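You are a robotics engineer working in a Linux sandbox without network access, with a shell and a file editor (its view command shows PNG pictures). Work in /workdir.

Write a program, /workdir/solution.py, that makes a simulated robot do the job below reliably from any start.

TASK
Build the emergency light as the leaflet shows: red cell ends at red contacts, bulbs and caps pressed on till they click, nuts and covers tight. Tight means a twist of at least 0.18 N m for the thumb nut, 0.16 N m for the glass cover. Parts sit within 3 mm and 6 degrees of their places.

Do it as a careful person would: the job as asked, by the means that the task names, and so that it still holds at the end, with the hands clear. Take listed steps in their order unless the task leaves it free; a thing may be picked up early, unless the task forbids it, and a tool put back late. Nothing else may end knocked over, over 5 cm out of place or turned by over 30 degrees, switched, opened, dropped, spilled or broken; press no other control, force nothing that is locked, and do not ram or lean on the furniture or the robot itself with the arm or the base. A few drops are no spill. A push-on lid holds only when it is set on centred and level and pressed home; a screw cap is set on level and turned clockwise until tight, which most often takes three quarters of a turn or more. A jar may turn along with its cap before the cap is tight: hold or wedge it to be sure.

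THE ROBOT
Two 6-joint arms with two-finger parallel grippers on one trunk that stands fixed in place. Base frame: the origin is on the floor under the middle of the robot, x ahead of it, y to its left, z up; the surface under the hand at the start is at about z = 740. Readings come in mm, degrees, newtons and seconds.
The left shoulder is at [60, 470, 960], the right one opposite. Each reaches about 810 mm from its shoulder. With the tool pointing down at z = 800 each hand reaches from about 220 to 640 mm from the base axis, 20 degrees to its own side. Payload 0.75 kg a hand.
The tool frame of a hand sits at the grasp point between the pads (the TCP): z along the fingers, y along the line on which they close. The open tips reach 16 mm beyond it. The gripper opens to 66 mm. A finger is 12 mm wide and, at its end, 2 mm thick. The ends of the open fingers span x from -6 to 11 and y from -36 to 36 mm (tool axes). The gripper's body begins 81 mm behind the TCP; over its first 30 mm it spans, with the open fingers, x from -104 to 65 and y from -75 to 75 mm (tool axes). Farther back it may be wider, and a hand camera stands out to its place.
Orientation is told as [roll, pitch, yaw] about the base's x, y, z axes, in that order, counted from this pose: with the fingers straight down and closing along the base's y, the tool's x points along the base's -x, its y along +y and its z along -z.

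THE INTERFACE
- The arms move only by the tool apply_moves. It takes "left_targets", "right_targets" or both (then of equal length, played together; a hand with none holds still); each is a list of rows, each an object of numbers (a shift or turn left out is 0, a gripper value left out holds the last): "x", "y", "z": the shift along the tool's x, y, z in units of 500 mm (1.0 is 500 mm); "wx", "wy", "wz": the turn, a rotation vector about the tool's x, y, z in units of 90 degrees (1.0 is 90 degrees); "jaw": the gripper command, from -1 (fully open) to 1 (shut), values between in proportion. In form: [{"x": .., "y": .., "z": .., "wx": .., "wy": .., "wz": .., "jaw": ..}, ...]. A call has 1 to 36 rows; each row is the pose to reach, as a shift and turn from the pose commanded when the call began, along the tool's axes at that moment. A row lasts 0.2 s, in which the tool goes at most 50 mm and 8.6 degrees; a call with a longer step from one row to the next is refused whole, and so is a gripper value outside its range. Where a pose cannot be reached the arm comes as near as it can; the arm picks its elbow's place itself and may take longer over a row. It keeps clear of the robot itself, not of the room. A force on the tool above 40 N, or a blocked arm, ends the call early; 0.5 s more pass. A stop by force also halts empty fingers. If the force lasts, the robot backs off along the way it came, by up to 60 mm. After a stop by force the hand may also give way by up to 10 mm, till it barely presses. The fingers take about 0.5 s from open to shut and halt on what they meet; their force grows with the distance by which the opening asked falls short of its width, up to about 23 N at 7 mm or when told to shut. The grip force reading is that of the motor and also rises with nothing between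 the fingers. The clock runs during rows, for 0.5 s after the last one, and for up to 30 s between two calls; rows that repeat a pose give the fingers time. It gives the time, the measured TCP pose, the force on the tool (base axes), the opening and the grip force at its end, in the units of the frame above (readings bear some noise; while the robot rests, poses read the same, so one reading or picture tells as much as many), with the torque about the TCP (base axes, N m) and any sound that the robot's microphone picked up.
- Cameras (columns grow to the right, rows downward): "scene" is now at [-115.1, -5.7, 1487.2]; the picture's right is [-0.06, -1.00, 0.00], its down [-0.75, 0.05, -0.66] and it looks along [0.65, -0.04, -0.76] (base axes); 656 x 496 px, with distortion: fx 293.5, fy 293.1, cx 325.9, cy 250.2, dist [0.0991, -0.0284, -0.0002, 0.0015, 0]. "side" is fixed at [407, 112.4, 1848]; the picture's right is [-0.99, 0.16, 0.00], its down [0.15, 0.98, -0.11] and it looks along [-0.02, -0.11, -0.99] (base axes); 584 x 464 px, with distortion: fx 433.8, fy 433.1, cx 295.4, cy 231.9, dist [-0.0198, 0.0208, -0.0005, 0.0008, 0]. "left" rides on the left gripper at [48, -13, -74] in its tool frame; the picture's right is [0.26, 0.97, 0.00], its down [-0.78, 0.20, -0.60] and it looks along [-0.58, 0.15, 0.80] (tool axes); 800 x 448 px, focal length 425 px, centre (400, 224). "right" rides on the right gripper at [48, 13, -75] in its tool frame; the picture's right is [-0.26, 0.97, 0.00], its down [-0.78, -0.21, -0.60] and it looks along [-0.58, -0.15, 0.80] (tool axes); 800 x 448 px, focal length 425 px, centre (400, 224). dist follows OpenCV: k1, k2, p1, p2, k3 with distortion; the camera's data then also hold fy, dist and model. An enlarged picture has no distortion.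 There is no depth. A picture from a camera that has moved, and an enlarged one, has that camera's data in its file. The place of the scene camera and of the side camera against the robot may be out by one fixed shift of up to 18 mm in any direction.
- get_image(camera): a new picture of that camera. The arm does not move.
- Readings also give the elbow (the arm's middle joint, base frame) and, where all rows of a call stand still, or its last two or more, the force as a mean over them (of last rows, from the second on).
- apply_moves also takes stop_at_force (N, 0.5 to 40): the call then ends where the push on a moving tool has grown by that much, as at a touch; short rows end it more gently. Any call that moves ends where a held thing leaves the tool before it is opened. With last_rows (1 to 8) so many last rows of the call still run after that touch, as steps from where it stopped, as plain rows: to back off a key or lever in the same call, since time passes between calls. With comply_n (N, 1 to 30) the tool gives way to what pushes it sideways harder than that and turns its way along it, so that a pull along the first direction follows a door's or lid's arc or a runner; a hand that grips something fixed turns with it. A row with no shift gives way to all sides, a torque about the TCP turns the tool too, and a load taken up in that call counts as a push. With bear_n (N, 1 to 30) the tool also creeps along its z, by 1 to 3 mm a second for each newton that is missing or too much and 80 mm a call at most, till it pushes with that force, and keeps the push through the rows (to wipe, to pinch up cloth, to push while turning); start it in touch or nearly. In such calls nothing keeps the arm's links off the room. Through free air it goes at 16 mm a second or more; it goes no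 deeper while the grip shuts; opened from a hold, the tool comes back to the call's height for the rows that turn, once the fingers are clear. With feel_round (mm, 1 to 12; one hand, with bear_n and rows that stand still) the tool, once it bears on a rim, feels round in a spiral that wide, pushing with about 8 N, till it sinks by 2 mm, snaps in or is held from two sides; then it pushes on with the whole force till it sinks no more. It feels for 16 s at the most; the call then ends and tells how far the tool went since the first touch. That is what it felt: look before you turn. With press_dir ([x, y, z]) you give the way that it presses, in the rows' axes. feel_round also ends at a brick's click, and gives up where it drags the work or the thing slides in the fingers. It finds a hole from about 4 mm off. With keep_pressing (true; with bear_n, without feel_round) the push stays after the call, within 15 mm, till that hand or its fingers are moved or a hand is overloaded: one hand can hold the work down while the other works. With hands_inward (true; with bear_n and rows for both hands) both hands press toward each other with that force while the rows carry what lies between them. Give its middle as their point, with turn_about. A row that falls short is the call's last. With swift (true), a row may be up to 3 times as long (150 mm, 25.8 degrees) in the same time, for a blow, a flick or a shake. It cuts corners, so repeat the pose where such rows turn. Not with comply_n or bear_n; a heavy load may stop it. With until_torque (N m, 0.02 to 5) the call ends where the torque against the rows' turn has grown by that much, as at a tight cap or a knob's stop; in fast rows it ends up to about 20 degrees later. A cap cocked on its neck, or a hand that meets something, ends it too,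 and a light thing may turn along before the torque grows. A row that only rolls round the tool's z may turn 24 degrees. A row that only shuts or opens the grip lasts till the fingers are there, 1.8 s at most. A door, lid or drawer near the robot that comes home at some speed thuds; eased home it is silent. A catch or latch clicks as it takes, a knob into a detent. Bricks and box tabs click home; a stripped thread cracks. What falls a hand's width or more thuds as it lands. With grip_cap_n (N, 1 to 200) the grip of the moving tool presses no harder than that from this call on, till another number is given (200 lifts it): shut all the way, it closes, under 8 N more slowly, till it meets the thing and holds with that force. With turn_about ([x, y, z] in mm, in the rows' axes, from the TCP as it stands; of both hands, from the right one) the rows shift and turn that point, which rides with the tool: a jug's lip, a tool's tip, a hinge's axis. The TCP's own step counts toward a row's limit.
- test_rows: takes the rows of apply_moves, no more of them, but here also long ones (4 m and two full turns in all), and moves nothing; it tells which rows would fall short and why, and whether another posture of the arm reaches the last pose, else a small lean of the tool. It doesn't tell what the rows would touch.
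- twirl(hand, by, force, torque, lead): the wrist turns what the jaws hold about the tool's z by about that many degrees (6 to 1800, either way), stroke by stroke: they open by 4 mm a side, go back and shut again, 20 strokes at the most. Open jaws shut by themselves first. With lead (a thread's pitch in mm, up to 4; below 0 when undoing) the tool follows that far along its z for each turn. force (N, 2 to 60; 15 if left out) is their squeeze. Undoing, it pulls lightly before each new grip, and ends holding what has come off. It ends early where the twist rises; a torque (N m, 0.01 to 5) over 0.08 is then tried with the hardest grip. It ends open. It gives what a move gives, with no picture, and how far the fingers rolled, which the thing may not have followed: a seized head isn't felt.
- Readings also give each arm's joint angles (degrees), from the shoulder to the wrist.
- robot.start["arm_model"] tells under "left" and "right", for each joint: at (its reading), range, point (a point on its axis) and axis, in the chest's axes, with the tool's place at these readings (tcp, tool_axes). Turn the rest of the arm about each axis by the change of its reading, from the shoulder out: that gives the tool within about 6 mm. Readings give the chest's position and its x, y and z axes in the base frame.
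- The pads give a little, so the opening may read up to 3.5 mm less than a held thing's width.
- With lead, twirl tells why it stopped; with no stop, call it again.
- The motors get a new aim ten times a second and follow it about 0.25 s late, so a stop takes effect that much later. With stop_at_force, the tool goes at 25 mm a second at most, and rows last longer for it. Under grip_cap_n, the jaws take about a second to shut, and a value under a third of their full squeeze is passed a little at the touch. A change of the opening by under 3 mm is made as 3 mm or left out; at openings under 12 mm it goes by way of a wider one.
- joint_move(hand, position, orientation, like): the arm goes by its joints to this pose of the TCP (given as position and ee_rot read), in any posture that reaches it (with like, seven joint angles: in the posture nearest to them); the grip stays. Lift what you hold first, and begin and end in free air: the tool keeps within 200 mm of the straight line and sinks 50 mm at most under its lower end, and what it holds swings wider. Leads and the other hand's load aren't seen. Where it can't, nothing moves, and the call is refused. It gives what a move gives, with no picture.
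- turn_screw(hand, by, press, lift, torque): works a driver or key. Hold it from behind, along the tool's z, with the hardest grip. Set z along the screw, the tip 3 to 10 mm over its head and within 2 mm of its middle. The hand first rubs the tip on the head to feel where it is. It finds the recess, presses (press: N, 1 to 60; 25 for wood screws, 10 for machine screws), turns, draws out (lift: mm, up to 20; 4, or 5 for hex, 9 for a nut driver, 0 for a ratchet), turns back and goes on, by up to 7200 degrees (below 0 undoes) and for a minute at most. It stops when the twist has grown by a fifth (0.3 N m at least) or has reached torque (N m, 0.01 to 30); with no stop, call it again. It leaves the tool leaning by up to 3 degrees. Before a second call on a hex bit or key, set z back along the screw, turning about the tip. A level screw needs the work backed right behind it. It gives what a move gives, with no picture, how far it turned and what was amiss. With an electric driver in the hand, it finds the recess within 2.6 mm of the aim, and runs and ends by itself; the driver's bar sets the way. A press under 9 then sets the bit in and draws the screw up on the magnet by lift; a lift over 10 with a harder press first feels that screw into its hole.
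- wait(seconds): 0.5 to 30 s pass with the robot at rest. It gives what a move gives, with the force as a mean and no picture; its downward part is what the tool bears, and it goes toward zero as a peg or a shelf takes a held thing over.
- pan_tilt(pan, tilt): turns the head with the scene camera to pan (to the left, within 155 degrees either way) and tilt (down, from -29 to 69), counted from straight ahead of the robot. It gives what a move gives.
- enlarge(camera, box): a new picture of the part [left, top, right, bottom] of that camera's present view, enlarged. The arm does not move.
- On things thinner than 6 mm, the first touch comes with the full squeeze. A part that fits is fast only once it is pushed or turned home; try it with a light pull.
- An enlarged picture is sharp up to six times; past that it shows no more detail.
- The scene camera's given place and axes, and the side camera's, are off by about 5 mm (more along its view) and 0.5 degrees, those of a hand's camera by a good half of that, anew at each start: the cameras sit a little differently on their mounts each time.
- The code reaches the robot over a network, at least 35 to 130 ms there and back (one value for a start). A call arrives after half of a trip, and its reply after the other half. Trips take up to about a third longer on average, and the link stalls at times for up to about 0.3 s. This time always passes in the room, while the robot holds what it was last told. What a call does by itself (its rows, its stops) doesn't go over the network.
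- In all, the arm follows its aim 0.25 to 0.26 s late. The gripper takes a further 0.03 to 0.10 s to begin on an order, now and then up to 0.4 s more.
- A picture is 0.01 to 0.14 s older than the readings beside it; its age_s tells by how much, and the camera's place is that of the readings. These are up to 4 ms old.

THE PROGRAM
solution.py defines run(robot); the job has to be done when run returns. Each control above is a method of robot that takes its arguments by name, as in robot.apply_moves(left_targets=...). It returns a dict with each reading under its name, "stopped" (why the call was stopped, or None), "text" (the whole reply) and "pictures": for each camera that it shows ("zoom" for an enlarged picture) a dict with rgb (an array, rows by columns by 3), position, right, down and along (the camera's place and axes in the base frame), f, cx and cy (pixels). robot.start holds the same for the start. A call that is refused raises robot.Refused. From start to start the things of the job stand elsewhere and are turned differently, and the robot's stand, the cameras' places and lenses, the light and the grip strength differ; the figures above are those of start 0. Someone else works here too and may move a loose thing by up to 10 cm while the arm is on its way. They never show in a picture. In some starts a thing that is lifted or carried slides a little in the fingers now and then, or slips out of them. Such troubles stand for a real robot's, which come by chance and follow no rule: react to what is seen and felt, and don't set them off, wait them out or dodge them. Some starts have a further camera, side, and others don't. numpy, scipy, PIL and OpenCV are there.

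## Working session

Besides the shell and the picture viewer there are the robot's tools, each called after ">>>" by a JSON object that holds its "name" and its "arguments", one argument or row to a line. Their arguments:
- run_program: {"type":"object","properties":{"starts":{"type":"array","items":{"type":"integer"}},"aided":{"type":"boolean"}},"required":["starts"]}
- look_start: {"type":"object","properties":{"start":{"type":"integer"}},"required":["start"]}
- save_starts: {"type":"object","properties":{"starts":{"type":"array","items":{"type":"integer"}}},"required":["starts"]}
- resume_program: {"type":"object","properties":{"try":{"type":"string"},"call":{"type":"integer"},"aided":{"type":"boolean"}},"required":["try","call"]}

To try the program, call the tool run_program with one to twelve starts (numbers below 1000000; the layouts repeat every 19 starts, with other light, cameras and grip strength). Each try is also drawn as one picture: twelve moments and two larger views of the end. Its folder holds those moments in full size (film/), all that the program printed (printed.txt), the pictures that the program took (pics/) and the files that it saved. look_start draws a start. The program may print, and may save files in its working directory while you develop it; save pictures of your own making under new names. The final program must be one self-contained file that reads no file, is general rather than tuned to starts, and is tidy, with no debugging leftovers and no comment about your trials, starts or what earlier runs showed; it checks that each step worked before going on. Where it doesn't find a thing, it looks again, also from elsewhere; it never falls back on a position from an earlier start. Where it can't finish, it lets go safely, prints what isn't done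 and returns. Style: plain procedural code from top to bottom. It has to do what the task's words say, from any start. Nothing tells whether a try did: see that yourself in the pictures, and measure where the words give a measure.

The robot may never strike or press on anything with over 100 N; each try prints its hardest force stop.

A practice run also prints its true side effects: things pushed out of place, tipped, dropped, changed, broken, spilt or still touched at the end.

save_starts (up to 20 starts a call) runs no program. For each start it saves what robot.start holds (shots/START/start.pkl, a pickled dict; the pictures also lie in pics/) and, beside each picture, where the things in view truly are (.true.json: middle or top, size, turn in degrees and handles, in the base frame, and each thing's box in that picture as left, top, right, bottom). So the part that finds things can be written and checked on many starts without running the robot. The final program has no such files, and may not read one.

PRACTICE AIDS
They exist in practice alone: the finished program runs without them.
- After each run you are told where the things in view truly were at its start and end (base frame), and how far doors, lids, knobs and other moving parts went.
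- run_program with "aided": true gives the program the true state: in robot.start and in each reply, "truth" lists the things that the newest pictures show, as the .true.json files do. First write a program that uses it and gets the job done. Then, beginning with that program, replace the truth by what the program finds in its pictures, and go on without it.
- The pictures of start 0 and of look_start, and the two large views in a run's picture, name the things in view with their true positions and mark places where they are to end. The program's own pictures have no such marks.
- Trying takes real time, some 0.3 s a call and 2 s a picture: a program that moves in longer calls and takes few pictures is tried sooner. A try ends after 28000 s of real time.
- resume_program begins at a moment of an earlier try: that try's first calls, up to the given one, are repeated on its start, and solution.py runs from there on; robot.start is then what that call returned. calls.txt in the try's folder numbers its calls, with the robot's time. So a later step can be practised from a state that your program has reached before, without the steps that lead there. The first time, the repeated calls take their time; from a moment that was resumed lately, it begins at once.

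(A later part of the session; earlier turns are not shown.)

>>> {"name": "run_program", "arguments": {
  "starts": [92,93,94,95,96,97,98,99,101,102,103,104]
}}

```text
start 92: the program ran to its end; ended at 1506 s after 913 calls; force stops 0; side effects: none; picture: runs/061_start92/film.png
truly, at the start (base frame, mm): emergency light housing middle [475.0, 100.0, 770.0], turned -90.0 degrees; battery cell middle [408.0, 541.0, 749.0], turned 180.0 degrees; battery cell middle [511.0, 396.0, 754.0], turned -27.0 degrees; battery cell middle [492.0, 359.0, 754.0], turned -27.0 degrees; battery cell middle [363.0, 339.0, 749.0], turned 164.0 degrees; charger module middle [377.0, 270.0, 754.0], turned 98.0 degrees; mains terminal middle [358.0, 486.0, 749.0], turned 59.0 degrees; surge module middle [584.0, 161.0, 752.0], turned -137.0 degrees; front plate middle [304.0, 91.0, 765.0], turned -89.0 degrees; spot reflector middle [263.0, -171.0, 757.0], turned -19.0 degrees; spot reflector middle [582.0, -118.0, 757.0], turned 104.0 degrees; thumb nut middle [247.0, 296.0, 752.0], turned -92.0 degrees; spot bulb middle [405.0, -119.0, 753.0], turned 11.0 degrees; glass cover middle [476.0, -176.0, 760.0], turned 22.0 degrees; thumb nut middle [264.0, 366.0, 752.0], turned -65.0 degrees; spot bulb middle [340.0, -99.0, 753.0], turned -158.0 degrees
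truly, at the end (base frame, mm): emergency light housing middle [434.0, 143.0, 770.0], turned -86.0 degrees; battery cell middle [430.0, 196.0, 761.0], turned -176.0 degrees; battery cell middle [428.0, 229.0, 761.0], turned 4.0 degrees; battery cell middle [433.0, 163.0, 761.0], turned 4.0 degrees; battery cell middle [434.0, 130.0, 761.0], turned -176.0 degrees; charger module middle [437.0, 97.0, 766.0], turned 94.0 degrees; mains terminal middle [414.0, 59.0, 761.0], turned -86.0 degrees; surge module middle [468.0, 62.0, 764.0], turned -86.0 degrees; front plate middle [434.0, 143.0, 797.0], turned -86.0 degrees; spot reflector middle [430.0, 204.0, 805.0], turned 0.0 degrees; spot reflector middle [439.0, 81.0, 805.0], turned 124.0 degrees; thumb nut middle [425.0, 273.0, 800.0], turned 100.0 degrees; spot bulb middle [430.0, 205.0, 801.0], turned 44.0 degrees; glass cover middle [430.0, 205.0, 808.0], turned -88.0 degrees; thumb nut middle [443.0, 14.0, 800.0], turned -122.0 degrees; spot bulb middle [438.0, 81.0, 801.0], turned -139.0 degrees
Trying again: the cell has turned in the fingers.
Trying again: the left hand has no proper hold of the cell.
The emergency light is built.

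start 93: the program ran to its end; ended at 1472 s after 948 calls; force stops 0; side effects: none; picture: runs/061_start93/film.png
truly, at the start (base frame, mm): emergency light housing middle [456.0, 77.0, 770.0], turned -92.0 degrees; battery cell middle [368.0, 457.0, 749.0], turned 26.0 degrees; battery cell middle [475.0, 382.0, 754.0], turned 3.0 degrees; battery cell middle [477.0, 340.0, 754.0], turned 3.0 degrees; battery cell middle [625.0, 192.0, 749.0], turned 94.0 degrees; charger module middle [413.0, 360.0, 754.0], turned 8.0 degrees; mains terminal middle [615.0, 463.0, 749.0], turned -147.0 degrees; surge module middle [361.0, 578.0, 752.0], turned 0.0 degrees; front plate middle [298.0, 156.0, 765.0], turned -90.0 degrees; spot reflector middle [473.0, -167.0, 757.0], turned -88.0 degrees; spot reflector middle [398.0, -181.0, 757.0], turned 1.0 degrees; thumb nut middle [315.0, 342.0, 752.0], turned 154.0 degrees; spot bulb middle [354.0, -47.0, 753.0], turned -75.0 degrees; glass cover middle [575.0, -15.0, 760.0], turned -59.0 degrees; thumb nut middle [256.0, 435.0, 752.0], turned 161.0 degrees; spot bulb middle [593.0, -126.0, 753.0], turned 9.0 degrees
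truly, at the end (base frame, mm): emergency light housing middle [432.0, 93.0, 770.0], turned -98.0 degrees; battery cell middle [446.0, 178.0, 761.0], turned -8.0 degrees; battery cell middle [436.0, 112.0, 761.0], turned -9.0 degrees; battery cell middle [430.0, 80.0, 761.0], turned 172.0 degrees; battery cell middle [441.0, 145.0, 761.0], turned 172.0 degrees; charger module middle [426.0, 47.0, 766.0], turned 82.0 degrees; mains terminal middle [395.0, 14.0, 761.0], turned -98.0 degrees; surge module middle [448.0, 6.0, 764.0], turned 81.0 degrees; front plate middle [432.0, 92.0, 797.0], turned -98.0 degrees; spot reflector middle [423.0, 31.0, 805.0], turned -61.0 degrees; spot reflector middle [440.0, 153.0, 805.0], turned 44.0 degrees; thumb nut middle [452.0, 221.0, 800.0], turned 126.0 degrees; spot bulb middle [423.0, 31.0, 801.0], turned -39.0 degrees; glass cover middle [423.0, 31.0, 808.0], turned -159.0 degrees; thumb nut middle [413.0, -36.0, 800.0], turned 75.0 degrees; spot bulb middle [441.0, 153.0, 801.0], turned 60.0 degrees
The emergency light is built.

start 94: the program ran to its end; ended at 1474 s after 926 calls; force stops 0; side effects: none; picture: runs/061_start94/film.png
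truly, at the start (base frame, mm): emergency light housing middle [416.0, 54.0, 770.0], turned -90.0 degrees; battery cell middle [545.0, 459.0, 749.0], turned 68.0 degrees; battery cell middle [362.0, 373.0, 754.0], turned 7.0 degrees; battery cell middle [367.0, 331.0, 754.0], turned 7.0 degrees; battery cell middle [500.0, 269.0, 749.0], turned -3.0 degrees; charger module middle [418.0, 572.0, 754.0], turned -123.0 degrees; mains terminal middle [255.0, 505.0, 749.0], turned -12.0 degrees; surge module middle [572.0, 292.0, 752.0], turned -92.0 degrees; front plate middle [244.0, 114.0, 765.0], turned -87.0 degrees; spot reflector middle [531.0, 127.0, 757.0], turned -38.0 degrees; spot reflector middle [444.0, -236.0, 757.0], turned 27.0 degrees; thumb nut middle [296.0, 298.0, 752.0], turned -19.0 degrees; spot bulb middle [340.0, -135.0, 753.0], turned -73.0 degrees; glass cover middle [477.0, -156.0, 760.0], turned 109.0 degrees; thumb nut middle [220.0, 381.0, 752.0], turned -62.0 degrees; spot bulb middle [396.0, -159.0, 753.0], turned 90.0 degrees
truly, at the end (base frame, mm): emergency light housing middle [386.0, 80.0, 770.0], turned -92.0 degrees; battery cell middle [387.0, 133.0, 761.0], turned 178.0 degrees; battery cell middle [389.0, 167.0, 761.0], turned -2.0 degrees; battery cell middle [385.0, 68.0, 761.0], turned 178.0 degrees; battery cell middle [387.0, 101.0, 761.0], turned -2.0 degrees; charger module middle [384.0, 34.0, 766.0], turned -92.0 degrees; mains terminal middle [356.0, -1.0, 761.0], turned 88.0 degrees; surge module middle [411.0, -4.0, 764.0], turned -92.0 degrees; front plate middle [385.0, 81.0, 797.0], turned -92.0 degrees; spot reflector middle [387.0, 143.0, 805.0], turned -60.0 degrees; spot reflector middle [384.0,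 19.0, 805.0], turned 44.0 degrees; thumb nut middle [391.0, 210.0, 800.0], turned -37.0 degrees; spot bulb middle [383.0, 19.0, 801.0], turned -61.0 degrees; glass cover middle [383.0, 19.0, 808.0], turned -65.0 degrees; thumb nut middle [381.0, -50.0, 800.0], turned 118.0 degrees; spot bulb middle [388.0, 143.0, 801.0], turned 0.0 degrees
Trying again: something has slipped out of the left hand.
Trying again: the thumb nut has turned in the fingers.
Trying again: the thumb nut has turned in the fingers.
Trying again: the thumb nut has turned in the fingers.
The emergency light is built.

start 95: the program ran to its end; ended at 1700 s after 1014 calls; force stops 0; side effects: none; picture: runs/061_start95/film.png
truly, at the start (base frame, mm): emergency light housing middle [493.0, -6.0, 770.0], turned -102.0 degrees; battery cell middle [331.0, 426.0, 749.0], turned 174.0 degrees; battery cell middle [500.0, 296.0, 754.0], turned 0.0 degrees; battery cell middle [500.0, 254.0, 754.0], turned 0.0 degrees; battery cell middle [341.0, 189.0, 749.0], turned -2.0 degrees; charger module middle [246.0, 323.0, 754.0], turned -158.0 degrees; mains terminal middle [286.0, 251.0, 749.0], turned -81.0 degrees; surge module middle [566.0, 391.0, 752.0], turned 28.0 degrees; front plate middle [280.0, -9.0, 765.0], turned -88.0 degrees; spot reflector middle [345.0, -327.0, 757.0], turned -176.0 degrees; spot reflector middle [535.0, -324.0, 757.0], turned 98.0 degrees; thumb nut middle [269.0, 176.0, 752.0], turned 88.0 degrees; spot bulb middle [363.0, -193.0, 753.0], turned -20.0 degrees; glass cover middle [487.0, -219.0, 760.0], turned -73.0 degrees; thumb nut middle [325.0, 338.0, 752.0], turned 99.0 degrees; spot bulb middle [269.0, -227.0, 753.0], turned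 -85.0 degrees
truly, at the end (base frame, mm): emergency light housing middle [442.0, 175.0, 770.0], turned -125.0 degrees; battery cell middle [472.0, 218.0, 761.0], turned 145.0 degrees; battery cell middle [491.0, 246.0, 761.0], turned -35.0 degrees; charger module middle [416.0, 138.0, 766.0], turned -125.0 degrees; mains terminal middle [373.0, 122.0, 761.0], turned -125.0 degrees; surge module middle [418.0, 91.0, 764.0], turned 56.0 degrees; front plate middle [442.0, 176.0, 797.0], turned -124.0 degrees; spot reflector middle [477.0, 227.0, 805.0], turned -131.0 degrees; spot reflector middle [407.0, 124.0, 805.0], turned 34.0 degrees; thumb nut middle [515.0, 282.0, 800.0], turned 158.0 degrees; spot bulb middle [407.0, 124.0, 801.0], turned 6.0 degrees; glass cover middle [477.0, 227.0, 808.0], turned -169.0 degrees; thumb nut middle [368.0, 68.0, 800.0], turned -80.0 degrees; spot bulb middle [477.0, 227.0, 801.0], turned -44.0 degrees; glass cover middle [407.0, 124.0, 808.0], turned 41.0 degrees; button cap middle [429.0, 185.0, 812.0], turned -4.0 degrees
Trying again: the thumb nut has turned in the fingers.
Trying again: the thumb nut has turned in the fingers.
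Trying again: the thumb nut has turned in the fingers.
Trying again: the thumb nut has turned in the fingers.
The emergency light is built.

start 96: the program ran to its end; ended at 1401 s after 803 calls; force stops 0; side effects: none; picture: runs/061_start96/film.png
truly, at the start (base frame, mm): emergency light housing middle [478.0, 46.0, 770.0], turned -89.0 degrees; battery cell middle [683.0, 334.0, 749.0], turned -18.0 degrees; battery cell middle [564.0, 333.0, 749.0], turned -71.0 degrees; battery cell middle [483.0, 309.0, 754.0], turned 3.0 degrees; battery cell middle [607.0, 246.0, 749.0], turned -139.0 degrees; charger module middle [409.0, 254.0, 754.0], turned -24.0 degrees; mains terminal middle [330.0, 414.0, 749.0], turned -162.0 degrees; surge module middle [344.0, 474.0, 752.0], turned -78.0 degrees; front plate middle [285.0, 72.0, 765.0], turned -97.0 degrees; spot reflector middle [277.0, -319.0, 757.0], turned 168.0 degrees; spot reflector middle [494.0, -348.0, 757.0], turned -72.0 degrees; thumb nut middle [321.0, 267.0, 752.0], turned -153.0 degrees; spot bulb middle [386.0, -156.0, 753.0], turned -83.0 degrees; glass cover middle [496.0, -169.0, 760.0], turned -69.0 degrees; thumb nut middle [238.0, 348.0, 752.0], turned -166.0 degrees; spot bulb middle [422.0, -253.0, 753.0], turned -129.0 degrees
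truly, at the end (base frame, mm): emergency light housing middle [412.0, 14.0, 770.0], turned -87.0 degrees; battery cell middle [414.0, 2.0, 761.0], turned -176.0 degrees; battery cell middle [412.0, 35.0, 761.0], turned 3.0 degrees; battery cell middle [408.0, 101.0, 761.0], turned 3.0 degrees; battery cell middle [410.0, 68.0, 761.0], turned -177.0 degrees; charger module middle [416.0, -31.0, 766.0], turned -86.0 degrees; mains terminal middle [392.0, -70.0, 761.0], turned -86.0 degrees; surge module middle [446.0, -66.0, 764.0], turned -86.0 degrees; front plate middle [413.0, 14.0, 797.0], turned -86.0 degrees; spot reflector middle [410.0, 77.0, 805.0], turned -22.0 degrees; spot reflector middle [418.0, -47.0, 805.0], turned -42.0 degrees; thumb nut middle [404.0, 144.0, 800.0], turned -160.0 degrees; spot bulb middle [417.0, -47.0, 801.0], turned -80.0 degrees; glass cover middle [417.0, -47.0, 808.0], turned 94.0 degrees; thumb nut middle [420.0, -116.0, 800.0], turned 17.0 degrees; spot bulb middle [409.0, 76.0, 801.0], turned 55.0 degrees
Trying again: the mains terminal is not where it was.
Trying again: the thumb nut has turned in the fingers.
The emergency light is built.

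start 97: the program ran to its end; ended at 1436 s after 817 calls; force stops 0; side effects: none; picture: runs/061_start97/film.png
truly, at the start (base frame, mm): emergency light housing middle [456.0, 18.0, 770.0], turned -95.0 degrees; battery cell middle [540.0, 309.0, 749.0], turned -148.0 degrees; battery cell middle [449.0, 356.0, 754.0], turned -1.0 degrees; battery cell middle [448.0, 314.0, 754.0], turned -1.0 degrees; battery cell middle [558.0, 212.0, 749.0], turned 94.0 degrees; charger module middle [365.0, 413.0, 754.0], turned 173.0 degrees; mains terminal middle [350.0, 253.0, 749.0], turned 118.0 degrees; surge module middle [321.0, 354.0, 752.0], turned -98.0 degrees; front plate middle [245.0, 28.0, 765.0], turned -98.0 degrees; spot reflector middle [575.0, -169.0, 757.0], turned -129.0 degrees; spot reflector middle [281.0, -370.0, 757.0], turned 80.0 degrees; thumb nut middle [279.0, 228.0, 752.0], turned 68.0 degrees; spot bulb middle [388.0, -167.0, 753.0], turned -30.0 degrees; glass cover middle [402.0, -250.0, 760.0], turned 73.0 degrees; thumb nut middle [241.0, 357.0, 752.0], turned 114.0 degrees; spot bulb middle [286.0, -186.0, 753.0], turned -89.0 degrees
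truly, at the end (base frame, mm): emergency light housing middle [394.0, 78.0, 770.0], turned -96.0 degrees; battery cell middle [400.0, 131.0, 761.0], turned 174.0 degrees; battery cell middle [396.0, 98.0, 761.0], turned -7.0 degrees; battery cell middle [404.0, 163.0, 761.0], turned -6.0 degrees; battery cell middle [393.0, 65.0, 761.0], turned 174.0 degrees; charger module middle [389.0, 33.0, 766.0], turned -96.0 degrees; mains terminal middle [360.0, -2.0, 761.0], turned 84.0 degrees; surge module middle [413.0, -8.0, 764.0], turned 84.0 degrees; front plate middle [393.0, 79.0, 797.0], turned -96.0 degrees; spot reflector middle [386.0, 17.0, 805.0], turned -105.0 degrees; spot reflector middle [400.0, 141.0, 805.0], turned -120.0 degrees; thumb nut middle [409.0, 207.0, 800.0], turned 143.0 degrees; spot bulb middle [400.0, 140.0, 801.0], turned -95.0 degrees; glass cover middle [386.0, 17.0, 808.0], turned -67.0 degrees; thumb nut middle [380.0, -51.0, 800.0], turned 170.0 degrees; spot bulb middle [386.0, 17.0, 801.0], turned -80.0 degrees
Trying again: the fingers do not get round the cell.
Trying again: something has slipped out of the left hand.
The emergency light is built.

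start 98: the program ran to its end; ended at 1475 s after 844 calls; force stops 0; side effects: none; picture: runs/061_start98/film.png
truly, at the start (base frame, mm): emergency light housing middle [425.0, -50.0, 770.0], turned -90.0 degrees; battery cell middle [367.0, 320.0, 749.0], turned -97.0 degrees; battery cell middle [218.0, 149.0, 749.0], turned 12.0 degrees; battery cell middle [465.0, 244.0, 754.0], turned 2.0 degrees; battery cell middle [467.0, 202.0, 754.0], turned 2.0 degrees; charger module middle [541.0, -23.0, 754.0], turned 92.0 degrees; mains terminal middle [523.0, 19.0, 749.0], turned -78.0 degrees; surge module middle [538.0, 221.0, 752.0], turned 27.0 degrees; front plate middle [273.0, -37.0, 765.0], turned -95.0 degrees; spot reflector middle [556.0, -118.0, 757.0], turned -171.0 degrees; spot reflector middle [318.0, -410.0, 757.0], turned 74.0 degrees; thumb nut middle [321.0, 152.0, 752.0], turned 75.0 degrees; spot bulb middle [369.0, -235.0, 753.0], turned -12.0 degrees; glass cover middle [529.0, -292.0, 760.0], turned -25.0 degrees; thumb nut middle [260.0, 206.0, 752.0], turned 104.0 degrees; spot bulb middle [444.0, -269.0, 753.0], turned -88.0 degrees
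truly, at the end (base frame, mm): emergency light housing middle [372.0, -47.0, 770.0], turned -95.0 degrees; battery cell middle [376.0, 6.0, 761.0], turned 175.0 degrees; battery cell middle [371.0, -60.0, 761.0], turned 175.0 degrees; battery cell middle [374.0, -27.0, 761.0], turned -5.0 degrees; battery cell middle [379.0, 39.0, 761.0], turned -5.0 degrees; charger module middle [369.0, -93.0, 766.0], turned 85.0 degrees; surge module middle [394.0, -132.0, 764.0], turned -95.0 degrees; front plate middle [373.0, -48.0, 797.0], turned -95.0 degrees; spot reflector middle [378.0, 13.0, 805.0], turned -160.0 degrees; spot reflector middle [368.0, -110.0, 805.0], turned 111.0 degrees; thumb nut middle [382.0, 82.0, 800.0], turned 147.0 degrees; spot bulb middle [378.0, 13.0, 801.0], turned -34.0 degrees; glass cover middle [378.0, 13.0, 808.0], turned -166.0 degrees; thumb nut middle [361.0, -177.0, 800.0], turned 23.0 degrees; spot bulb middle [368.0, -110.0, 801.0], turned -65.0 degrees; glass cover middle [368.0, -110.0, 808.0], turned -87.0 degrees
Trying again: the housing or the front plate is not in sight.
Trying again: the thumb nut has turned in the fingers.
The emergency light is built.

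start 99: the program ran to its end; ended at 1822 s after 941 calls; force stops 0; side effects: none; picture: runs/061_start99/film.png
truly, at the start (base frame, mm): emergency light housing middle [484.0, 87.0, 770.0], turned -88.0 degrees; battery cell middle [427.0, 463.0, 749.0], turned -94.0 degrees; battery cell middle [490.0, 357.0, 754.0], turned 7.0 degrees; battery cell middle [496.0, 315.0, 754.0], turned 7.0 degrees; battery cell middle [414.0, 281.0, 749.0], turned -75.0 degrees; charger module middle [532.0, 511.0, 754.0], turned 62.0 degrees; mains terminal middle [272.0, 443.0, 749.0], turned 51.0 degrees; surge module middle [349.0, 407.0, 752.0], turned -66.0 degrees; front plate middle [311.0, 109.0, 765.0], turned -93.0 degrees; spot reflector middle [472.0, -110.0, 757.0], turned -166.0 degrees; spot reflector middle [255.0, -263.0, 757.0], turned -136.0 degrees; thumb nut middle [401.0, 385.0, 752.0], turned 14.0 degrees; spot bulb middle [359.0, -74.0, 753.0], turned -134.0 degrees; glass cover middle [566.0, -127.0, 760.0], turned -69.0 degrees; thumb nut middle [330.0, 317.0, 752.0], turned -95.0 degrees; spot bulb middle [383.0, -139.0, 753.0], turned -139.0 degrees
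truly, at the end (base frame, mm): emergency light housing middle [438.0, 108.0, 770.0], turned -89.0 degrees; battery cell middle [437.0, 161.0, 761.0], turned -179.0 degrees; battery cell middle [437.0, 128.0, 761.0], turned 1.0 degrees; battery cell middle [439.0, 95.0, 761.0], turned -179.0 degrees; battery cell middle [437.0, 195.0, 761.0], turned 1.0 degrees; charger module middle [439.0, 62.0, 766.0], turned 91.0 degrees; mains terminal middle [414.0, 24.0, 761.0], turned -89.0 degrees; surge module middle [468.0, 26.0, 764.0], turned 91.0 degrees; front plate middle [438.0, 107.0, 797.0], turned -89.0 degrees; spot reflector middle [439.0, 45.0, 805.0], turned -159.0 degrees; spot reflector middle [436.0, 169.0, 805.0], turned -101.0 degrees; thumb nut middle [441.0, -22.0, 800.0], turned -45.0 degrees; spot bulb middle [437.0, 169.0, 801.0], turned -119.0 degrees; glass cover middle [439.0, 45.0, 808.0], turned -55.0 degrees; thumb nut middle [435.0, 238.0, 800.0], turned 179.0 degrees; spot bulb middle [439.0, 45.0, 801.0], turned -172.0 degrees
Trying again: something has slipped out of the left hand.
Trying again: the reflector is not where it was.
The emergency light is built.

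start 101: the program ran to its end; ended at 1548 s after 985 calls; force stops 0; side effects: none; picture: runs/061_start101/film.png
truly, at the start (base frame, mm): emergency light housing middle [516.0, 120.0, 770.0], turned -89.0 degrees; battery cell middle [560.0, 438.0, 754.0], turned -9.0 degrees; battery cell middle [741.0, 378.0, 749.0], turned -79.0 degrees; battery cell middle [547.0, 355.0, 754.0], turned -9.0 degrees; battery cell middle [631.0, 295.0, 749.0], turned 100.0 degrees; charger module middle [423.0, 375.0, 754.0], turned 22.0 degrees; mains terminal middle [301.0, 533.0, 749.0], turned -155.0 degrees; surge module middle [551.0, 573.0, 752.0], turned -119.0 degrees; front plate middle [334.0, 134.0, 765.0], turned -86.0 degrees; spot reflector middle [545.0, -233.0, 757.0], turned 93.0 degrees; spot reflector middle [438.0, -292.0, 757.0], turned 148.0 degrees; thumb nut middle [479.0, 325.0, 752.0], turned -108.0 degrees; spot bulb middle [350.0, -53.0, 753.0], turned 176.0 degrees; glass cover middle [599.0, -128.0, 760.0], turned -175.0 degrees; thumb nut middle [365.0, 388.0, 752.0], turned -111.0 degrees; spot bulb middle [466.0, -135.0, 753.0], turned 14.0 degrees
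truly, at the end (base frame, mm): emergency light housing middle [432.0, 194.0, 770.0], turned -98.0 degrees; battery cell middle [444.0, 279.0, 761.0], turned -8.0 degrees; battery cell middle [430.0, 181.0, 761.0], turned 172.0 degrees; battery cell middle [435.0, 214.0, 761.0], turned -8.0 degrees; battery cell middle [440.0, 246.0, 761.0], turned 172.0 degrees; charger module middle [426.0, 148.0, 766.0], turned 82.0 degrees; mains terminal middle [395.0, 115.0, 761.0], turned -98.0 degrees; surge module middle [449.0, 108.0, 764.0], turned -98.0 degrees; front plate middle [431.0, 195.0, 797.0], turned -98.0 degrees; spot reflector middle [440.0, 256.0, 805.0], turned 155.0 degrees; spot reflector middle [423.0, 134.0, 805.0], turned 0.0 degrees; thumb nut middle [414.0, 65.0, 800.0], turned 171.0 degrees; spot bulb middle [422.0, 133.0, 801.0], turned -147.0 degrees; glass cover middle [422.0, 133.0, 808.0], turned 72.0 degrees; thumb nut middle [449.0, 323.0, 800.0], turned 163.0 degrees; spot bulb middle [439.0, 256.0, 801.0], turned 66.0 degrees
Trying again: the cell is not where it was.
Trying again: something has slipped out of the left hand.
Trying again: the glass cover has turned in the fingers.
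The emergency light is built.

start 102: the program ran to its end; ended at 1319 s after 799 calls; force stops 1, the hardest at 47 N; side effects: none; picture: runs/061_start102/film.png
truly, at the start (base frame, mm): emergency light housing middle [439.0, 115.0, 770.0], turned -80.0 degrees; battery cell middle [383.0, 486.0, 749.0], turned 79.0 degrees; battery cell middle [388.0, 380.0, 749.0], turned 105.0 degrees; battery cell middle [531.0, 363.0, 749.0], turned -120.0 degrees; battery cell middle [450.0, 312.0, 754.0], turned 0.0 degrees; charger module middle [314.0, 473.0, 754.0], turned 87.0 degrees; mains terminal middle [244.0, 537.0, 749.0], turned -79.0 degrees; surge module middle [232.0, 354.0, 752.0], turned 179.0 degrees; front plate middle [252.0, 98.0, 765.0], turned -88.0 degrees; spot reflector middle [481.0, -94.0, 757.0], turned -135.0 degrees; spot reflector middle [205.0, -243.0, 757.0], turned -159.0 degrees; thumb nut middle [334.0, 335.0, 752.0], turned 61.0 degrees; spot bulb middle [411.0, -80.0, 753.0], turned -157.0 degrees; glass cover middle [563.0, -142.0, 760.0], turned -80.0 degrees; thumb nut middle [282.0, 340.0, 752.0], turned -34.0 degrees; spot bulb middle [298.0, -103.0, 753.0], turned -96.0 degrees
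truly, at the end (base frame, mm): emergency light housing middle [374.0, 147.0, 770.0], turned -85.0 degrees; battery cell middle [373.0, 166.0, 761.0], turned 5.0 degrees; battery cell middle [370.0, 199.0, 761.0], turned -175.0 degrees; battery cell middle [376.0, 134.0, 761.0], turned -175.0 degrees; battery cell middle [367.0, 232.0, 761.0], turned 5.0 degrees; charger module middle [378.0, 101.0, 766.0], turned 95.0 degrees; mains terminal middle [356.0, 62.0, 761.0], turned -85.0 degrees; surge module middle [409.0, 66.0, 764.0], turned -85.0 degrees; front plate middle [374.0, 148.0, 797.0], turned -85.0 degrees; spot reflector middle [379.0, 87.0, 805.0], turned -111.0 degrees; spot reflector middle [368.0, 210.0, 805.0], turned -78.0 degrees; thumb nut middle [363.0, 276.0, 800.0], turned 36.0 degrees; spot bulb middle [369.0, 210.0, 801.0], turned 28.0 degrees; glass cover middle [380.0, 87.0, 808.0], turned 113.0 degrees; thumb nut middle [386.0, 17.0, 800.0], turned -90.0 degrees; spot bulb middle [380.0, 87.0, 801.0], turned -77.0 degrees
The emergency light is built.

start 103: the program ran to its end; ended at 1212 s after 724 calls; force stops 1, the hardest at 40 N; side effects: none; picture: runs/061_start103/film.png
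truly, at the start (base frame, mm): emergency light housing middle [464.0, -24.0, 770.0], turned -94.0 degrees; battery cell middle [510.0, 416.0, 749.0], turned -20.0 degrees; battery cell middle [580.0, 340.0, 749.0], turned -28.0 degrees; battery cell middle [637.0, 232.0, 749.0], turned 108.0 degrees; battery cell middle [428.0, 224.0, 754.0], turned 1.0 degrees; charger module middle [311.0, 425.0, 754.0], turned -29.0 degrees; mains terminal middle [519.0, 176.0, 749.0], turned 86.0 degrees; surge module middle [358.0, 220.0, 752.0], turned 65.0 degrees; front plate middle [265.0, 0.0, 765.0], turned -90.0 degrees; spot reflector middle [544.0, -260.0, 757.0], turned 77.0 degrees; spot reflector middle [372.0, -226.0, 757.0], turned -20.0 degrees; thumb nut middle [370.0, 154.0, 752.0], turned -72.0 degrees; spot bulb middle [298.0, -232.0, 753.0], turned -111.0 degrees; glass cover middle [458.0, -226.0, 760.0], turned -129.0 degrees; thumb nut middle [307.0, 242.0, 752.0], turned -130.0 degrees; spot bulb middle [332.0, -360.0, 753.0], turned -9.0 degrees
truly, at the end (base frame, mm): emergency light housing middle [398.0, 38.0, 770.0], turned -109.0 degrees; battery cell middle [406.0, 56.0, 761.0], turned -19.0 degrees; battery cell middle [427.0, 119.0, 761.0], turned -20.0 degrees; battery cell middle [395.0, 26.0, 761.0], turned 161.0 degrees; battery cell middle [416.0, 88.0, 761.0], turned 160.0 degrees; mains terminal middle [347.0, -32.0, 761.0], turned 71.0 degrees; surge module middle [398.0, -50.0, 764.0], turned -109.0 degrees; front plate middle [399.0, 37.0, 797.0], turned -109.0 degrees; spot reflector middle [419.0, 94.0, 805.0], turned 73.0 degrees; spot reflector middle [379.0, -21.0, 805.0], turned 5.0 degrees; thumb nut middle [356.0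, -85.0, 800.0], turned -18.0 degrees; spot bulb middle [378.0, -22.0, 801.0], turned -101.0 degrees; glass cover middle [378.0, -22.0, 808.0], turned 90.0 degrees; thumb nut middle [441.0, 160.0, 800.0], turned -128.0 degrees; spot bulb middle [420.0, 95.0, 801.0], turned -134.0 degrees; glass cover middle [420.0, 95.0, 808.0], turned -100.0 degrees
The emergency light is built.

start 104: the program ran to its end; ended at 1456 s after 820 calls; force stops 0; side effects: none; picture: runs/061_start104/film.png
truly, at the start (base frame, mm): emergency light housing middle [514.0, 32.0, 770.0], turned -92.0 degrees; battery cell middle [641.0, 353.0, 749.0], turned 125.0 degrees; battery cell middle [527.0, 395.0, 754.0], turned -14.0 degrees; battery cell middle [517.0, 354.0, 754.0], turned -14.0 degrees; battery cell middle [610.0, 209.0, 749.0], turned -14.0 degrees; charger module middle [409.0, 339.0, 754.0], turned 36.0 degrees; mains terminal middle [613.0, 265.0, 749.0], turned -89.0 degrees; surge module middle [492.0, 220.0, 752.0], turned 156.0 degrees; front plate middle [340.0, 30.0, 765.0], turned -99.0 degrees; spot reflector middle [533.0, -351.0, 757.0], turned 9.0 degrees; spot reflector middle [717.0, -234.0, 757.0], turned -14.0 degrees; thumb nut middle [381.0, 234.0, 752.0], turned -75.0 degrees; spot bulb middle [569.0, -174.0, 753.0], turned 99.0 degrees; glass cover middle [648.0, -115.0, 760.0], turned -107.0 degrees; thumb nut middle [289.0, 276.0, 752.0], turned -70.0 degrees; spot bulb middle [450.0, -231.0, 753.0], turned -1.0 degrees
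truly, at the end (base frame, mm): emergency light housing middle [477.0, -134.0, 770.0], turned -83.0 degrees; battery cell middle [479.0, -147.0, 761.0], turned -173.0 degrees; battery cell middle [466.0, -49.0, 761.0], turned 7.0 degrees; battery cell middle [471.0, -81.0, 761.0], turned -173.0 degrees; battery cell middle [475.0, -114.0, 761.0], turned 7.0 degrees; charger module middle [483.0, -180.0, 766.0], turned 97.0 degrees; mains terminal middle [460.0, -220.0, 761.0], turned 97.0 degrees; surge module middle [514.0, -213.0, 764.0], turned -83.0 degrees; front plate middle [477.0, -136.0, 797.0], turned -83.0 degrees; spot reflector middle [484.0, -197.0, 805.0], turned 29.0 degrees; spot reflector middle [469.0, -74.0, 805.0], turned -53.0 degrees; thumb nut middle [492.0, -264.0, 800.0], turned 175.0 degrees; spot bulb middle [469.0, -74.0, 801.0], turned 120.0 degrees; glass cover middle [469.0, -74.0, 808.0], turned -1.0 degrees; thumb nut middle [461.0, -5.0, 800.0], turned -78.0 degrees; spot bulb middle [484.0, -197.0, 801.0], turned -9.0 degrees
The emergency light is built.
```

```bash
cd /workdir && cp -r dev dev_061 && ls runs | tail -20 && wc -l dev/p*.py && cat dev/mk.sh && cat dev/nt.sh
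```

```text
055_start89
055_start90
055_start91
056_start85
057_start82
058_start82
059_start84
060_start84
061_start101
061_start102
061_start103
061_start104
061_start92
061_start93
061_start94
061_start95
061_start96
061_start97
061_start98
061_start99
   327 dev/p1_robot.py
   231 dev/p2_vision.py
    72 dev/p3_shapes.py
   171 dev/p4_find.py
   150 dev/p5_room.py
   403 dev/p6_calib.py
   324 dev/p7_plan.py
   408 dev/p8_handle.py
   167 dev/p9_job.py
     7 dev/pv.py
  2260 total
cd /workdir; cat dev/p[0-9]_*.py dev/harness.py dev/$1.py > solution.py; python -m pyflakes solution.py 2>/dev/null | head; python -c "import ast;ast.parse(open('/workdir/solution.py').read())"
# compact notes: sh dev/nt.sh RUNDIR [from to]
awk -v a=${2:-0} -v b=${3:-99999} '$1>=a && $1<=b' /workdir/runs/$1/notes.txt | grep -v ' sight \|in hand 0.[5-9]\|work 0.[7-9]\|route\|hover .* 0.[6-9]\|closed\|CHECK\|misfits\|survey\|stroke' | cut -d' ' -f1,3- | cut -c1-150
```

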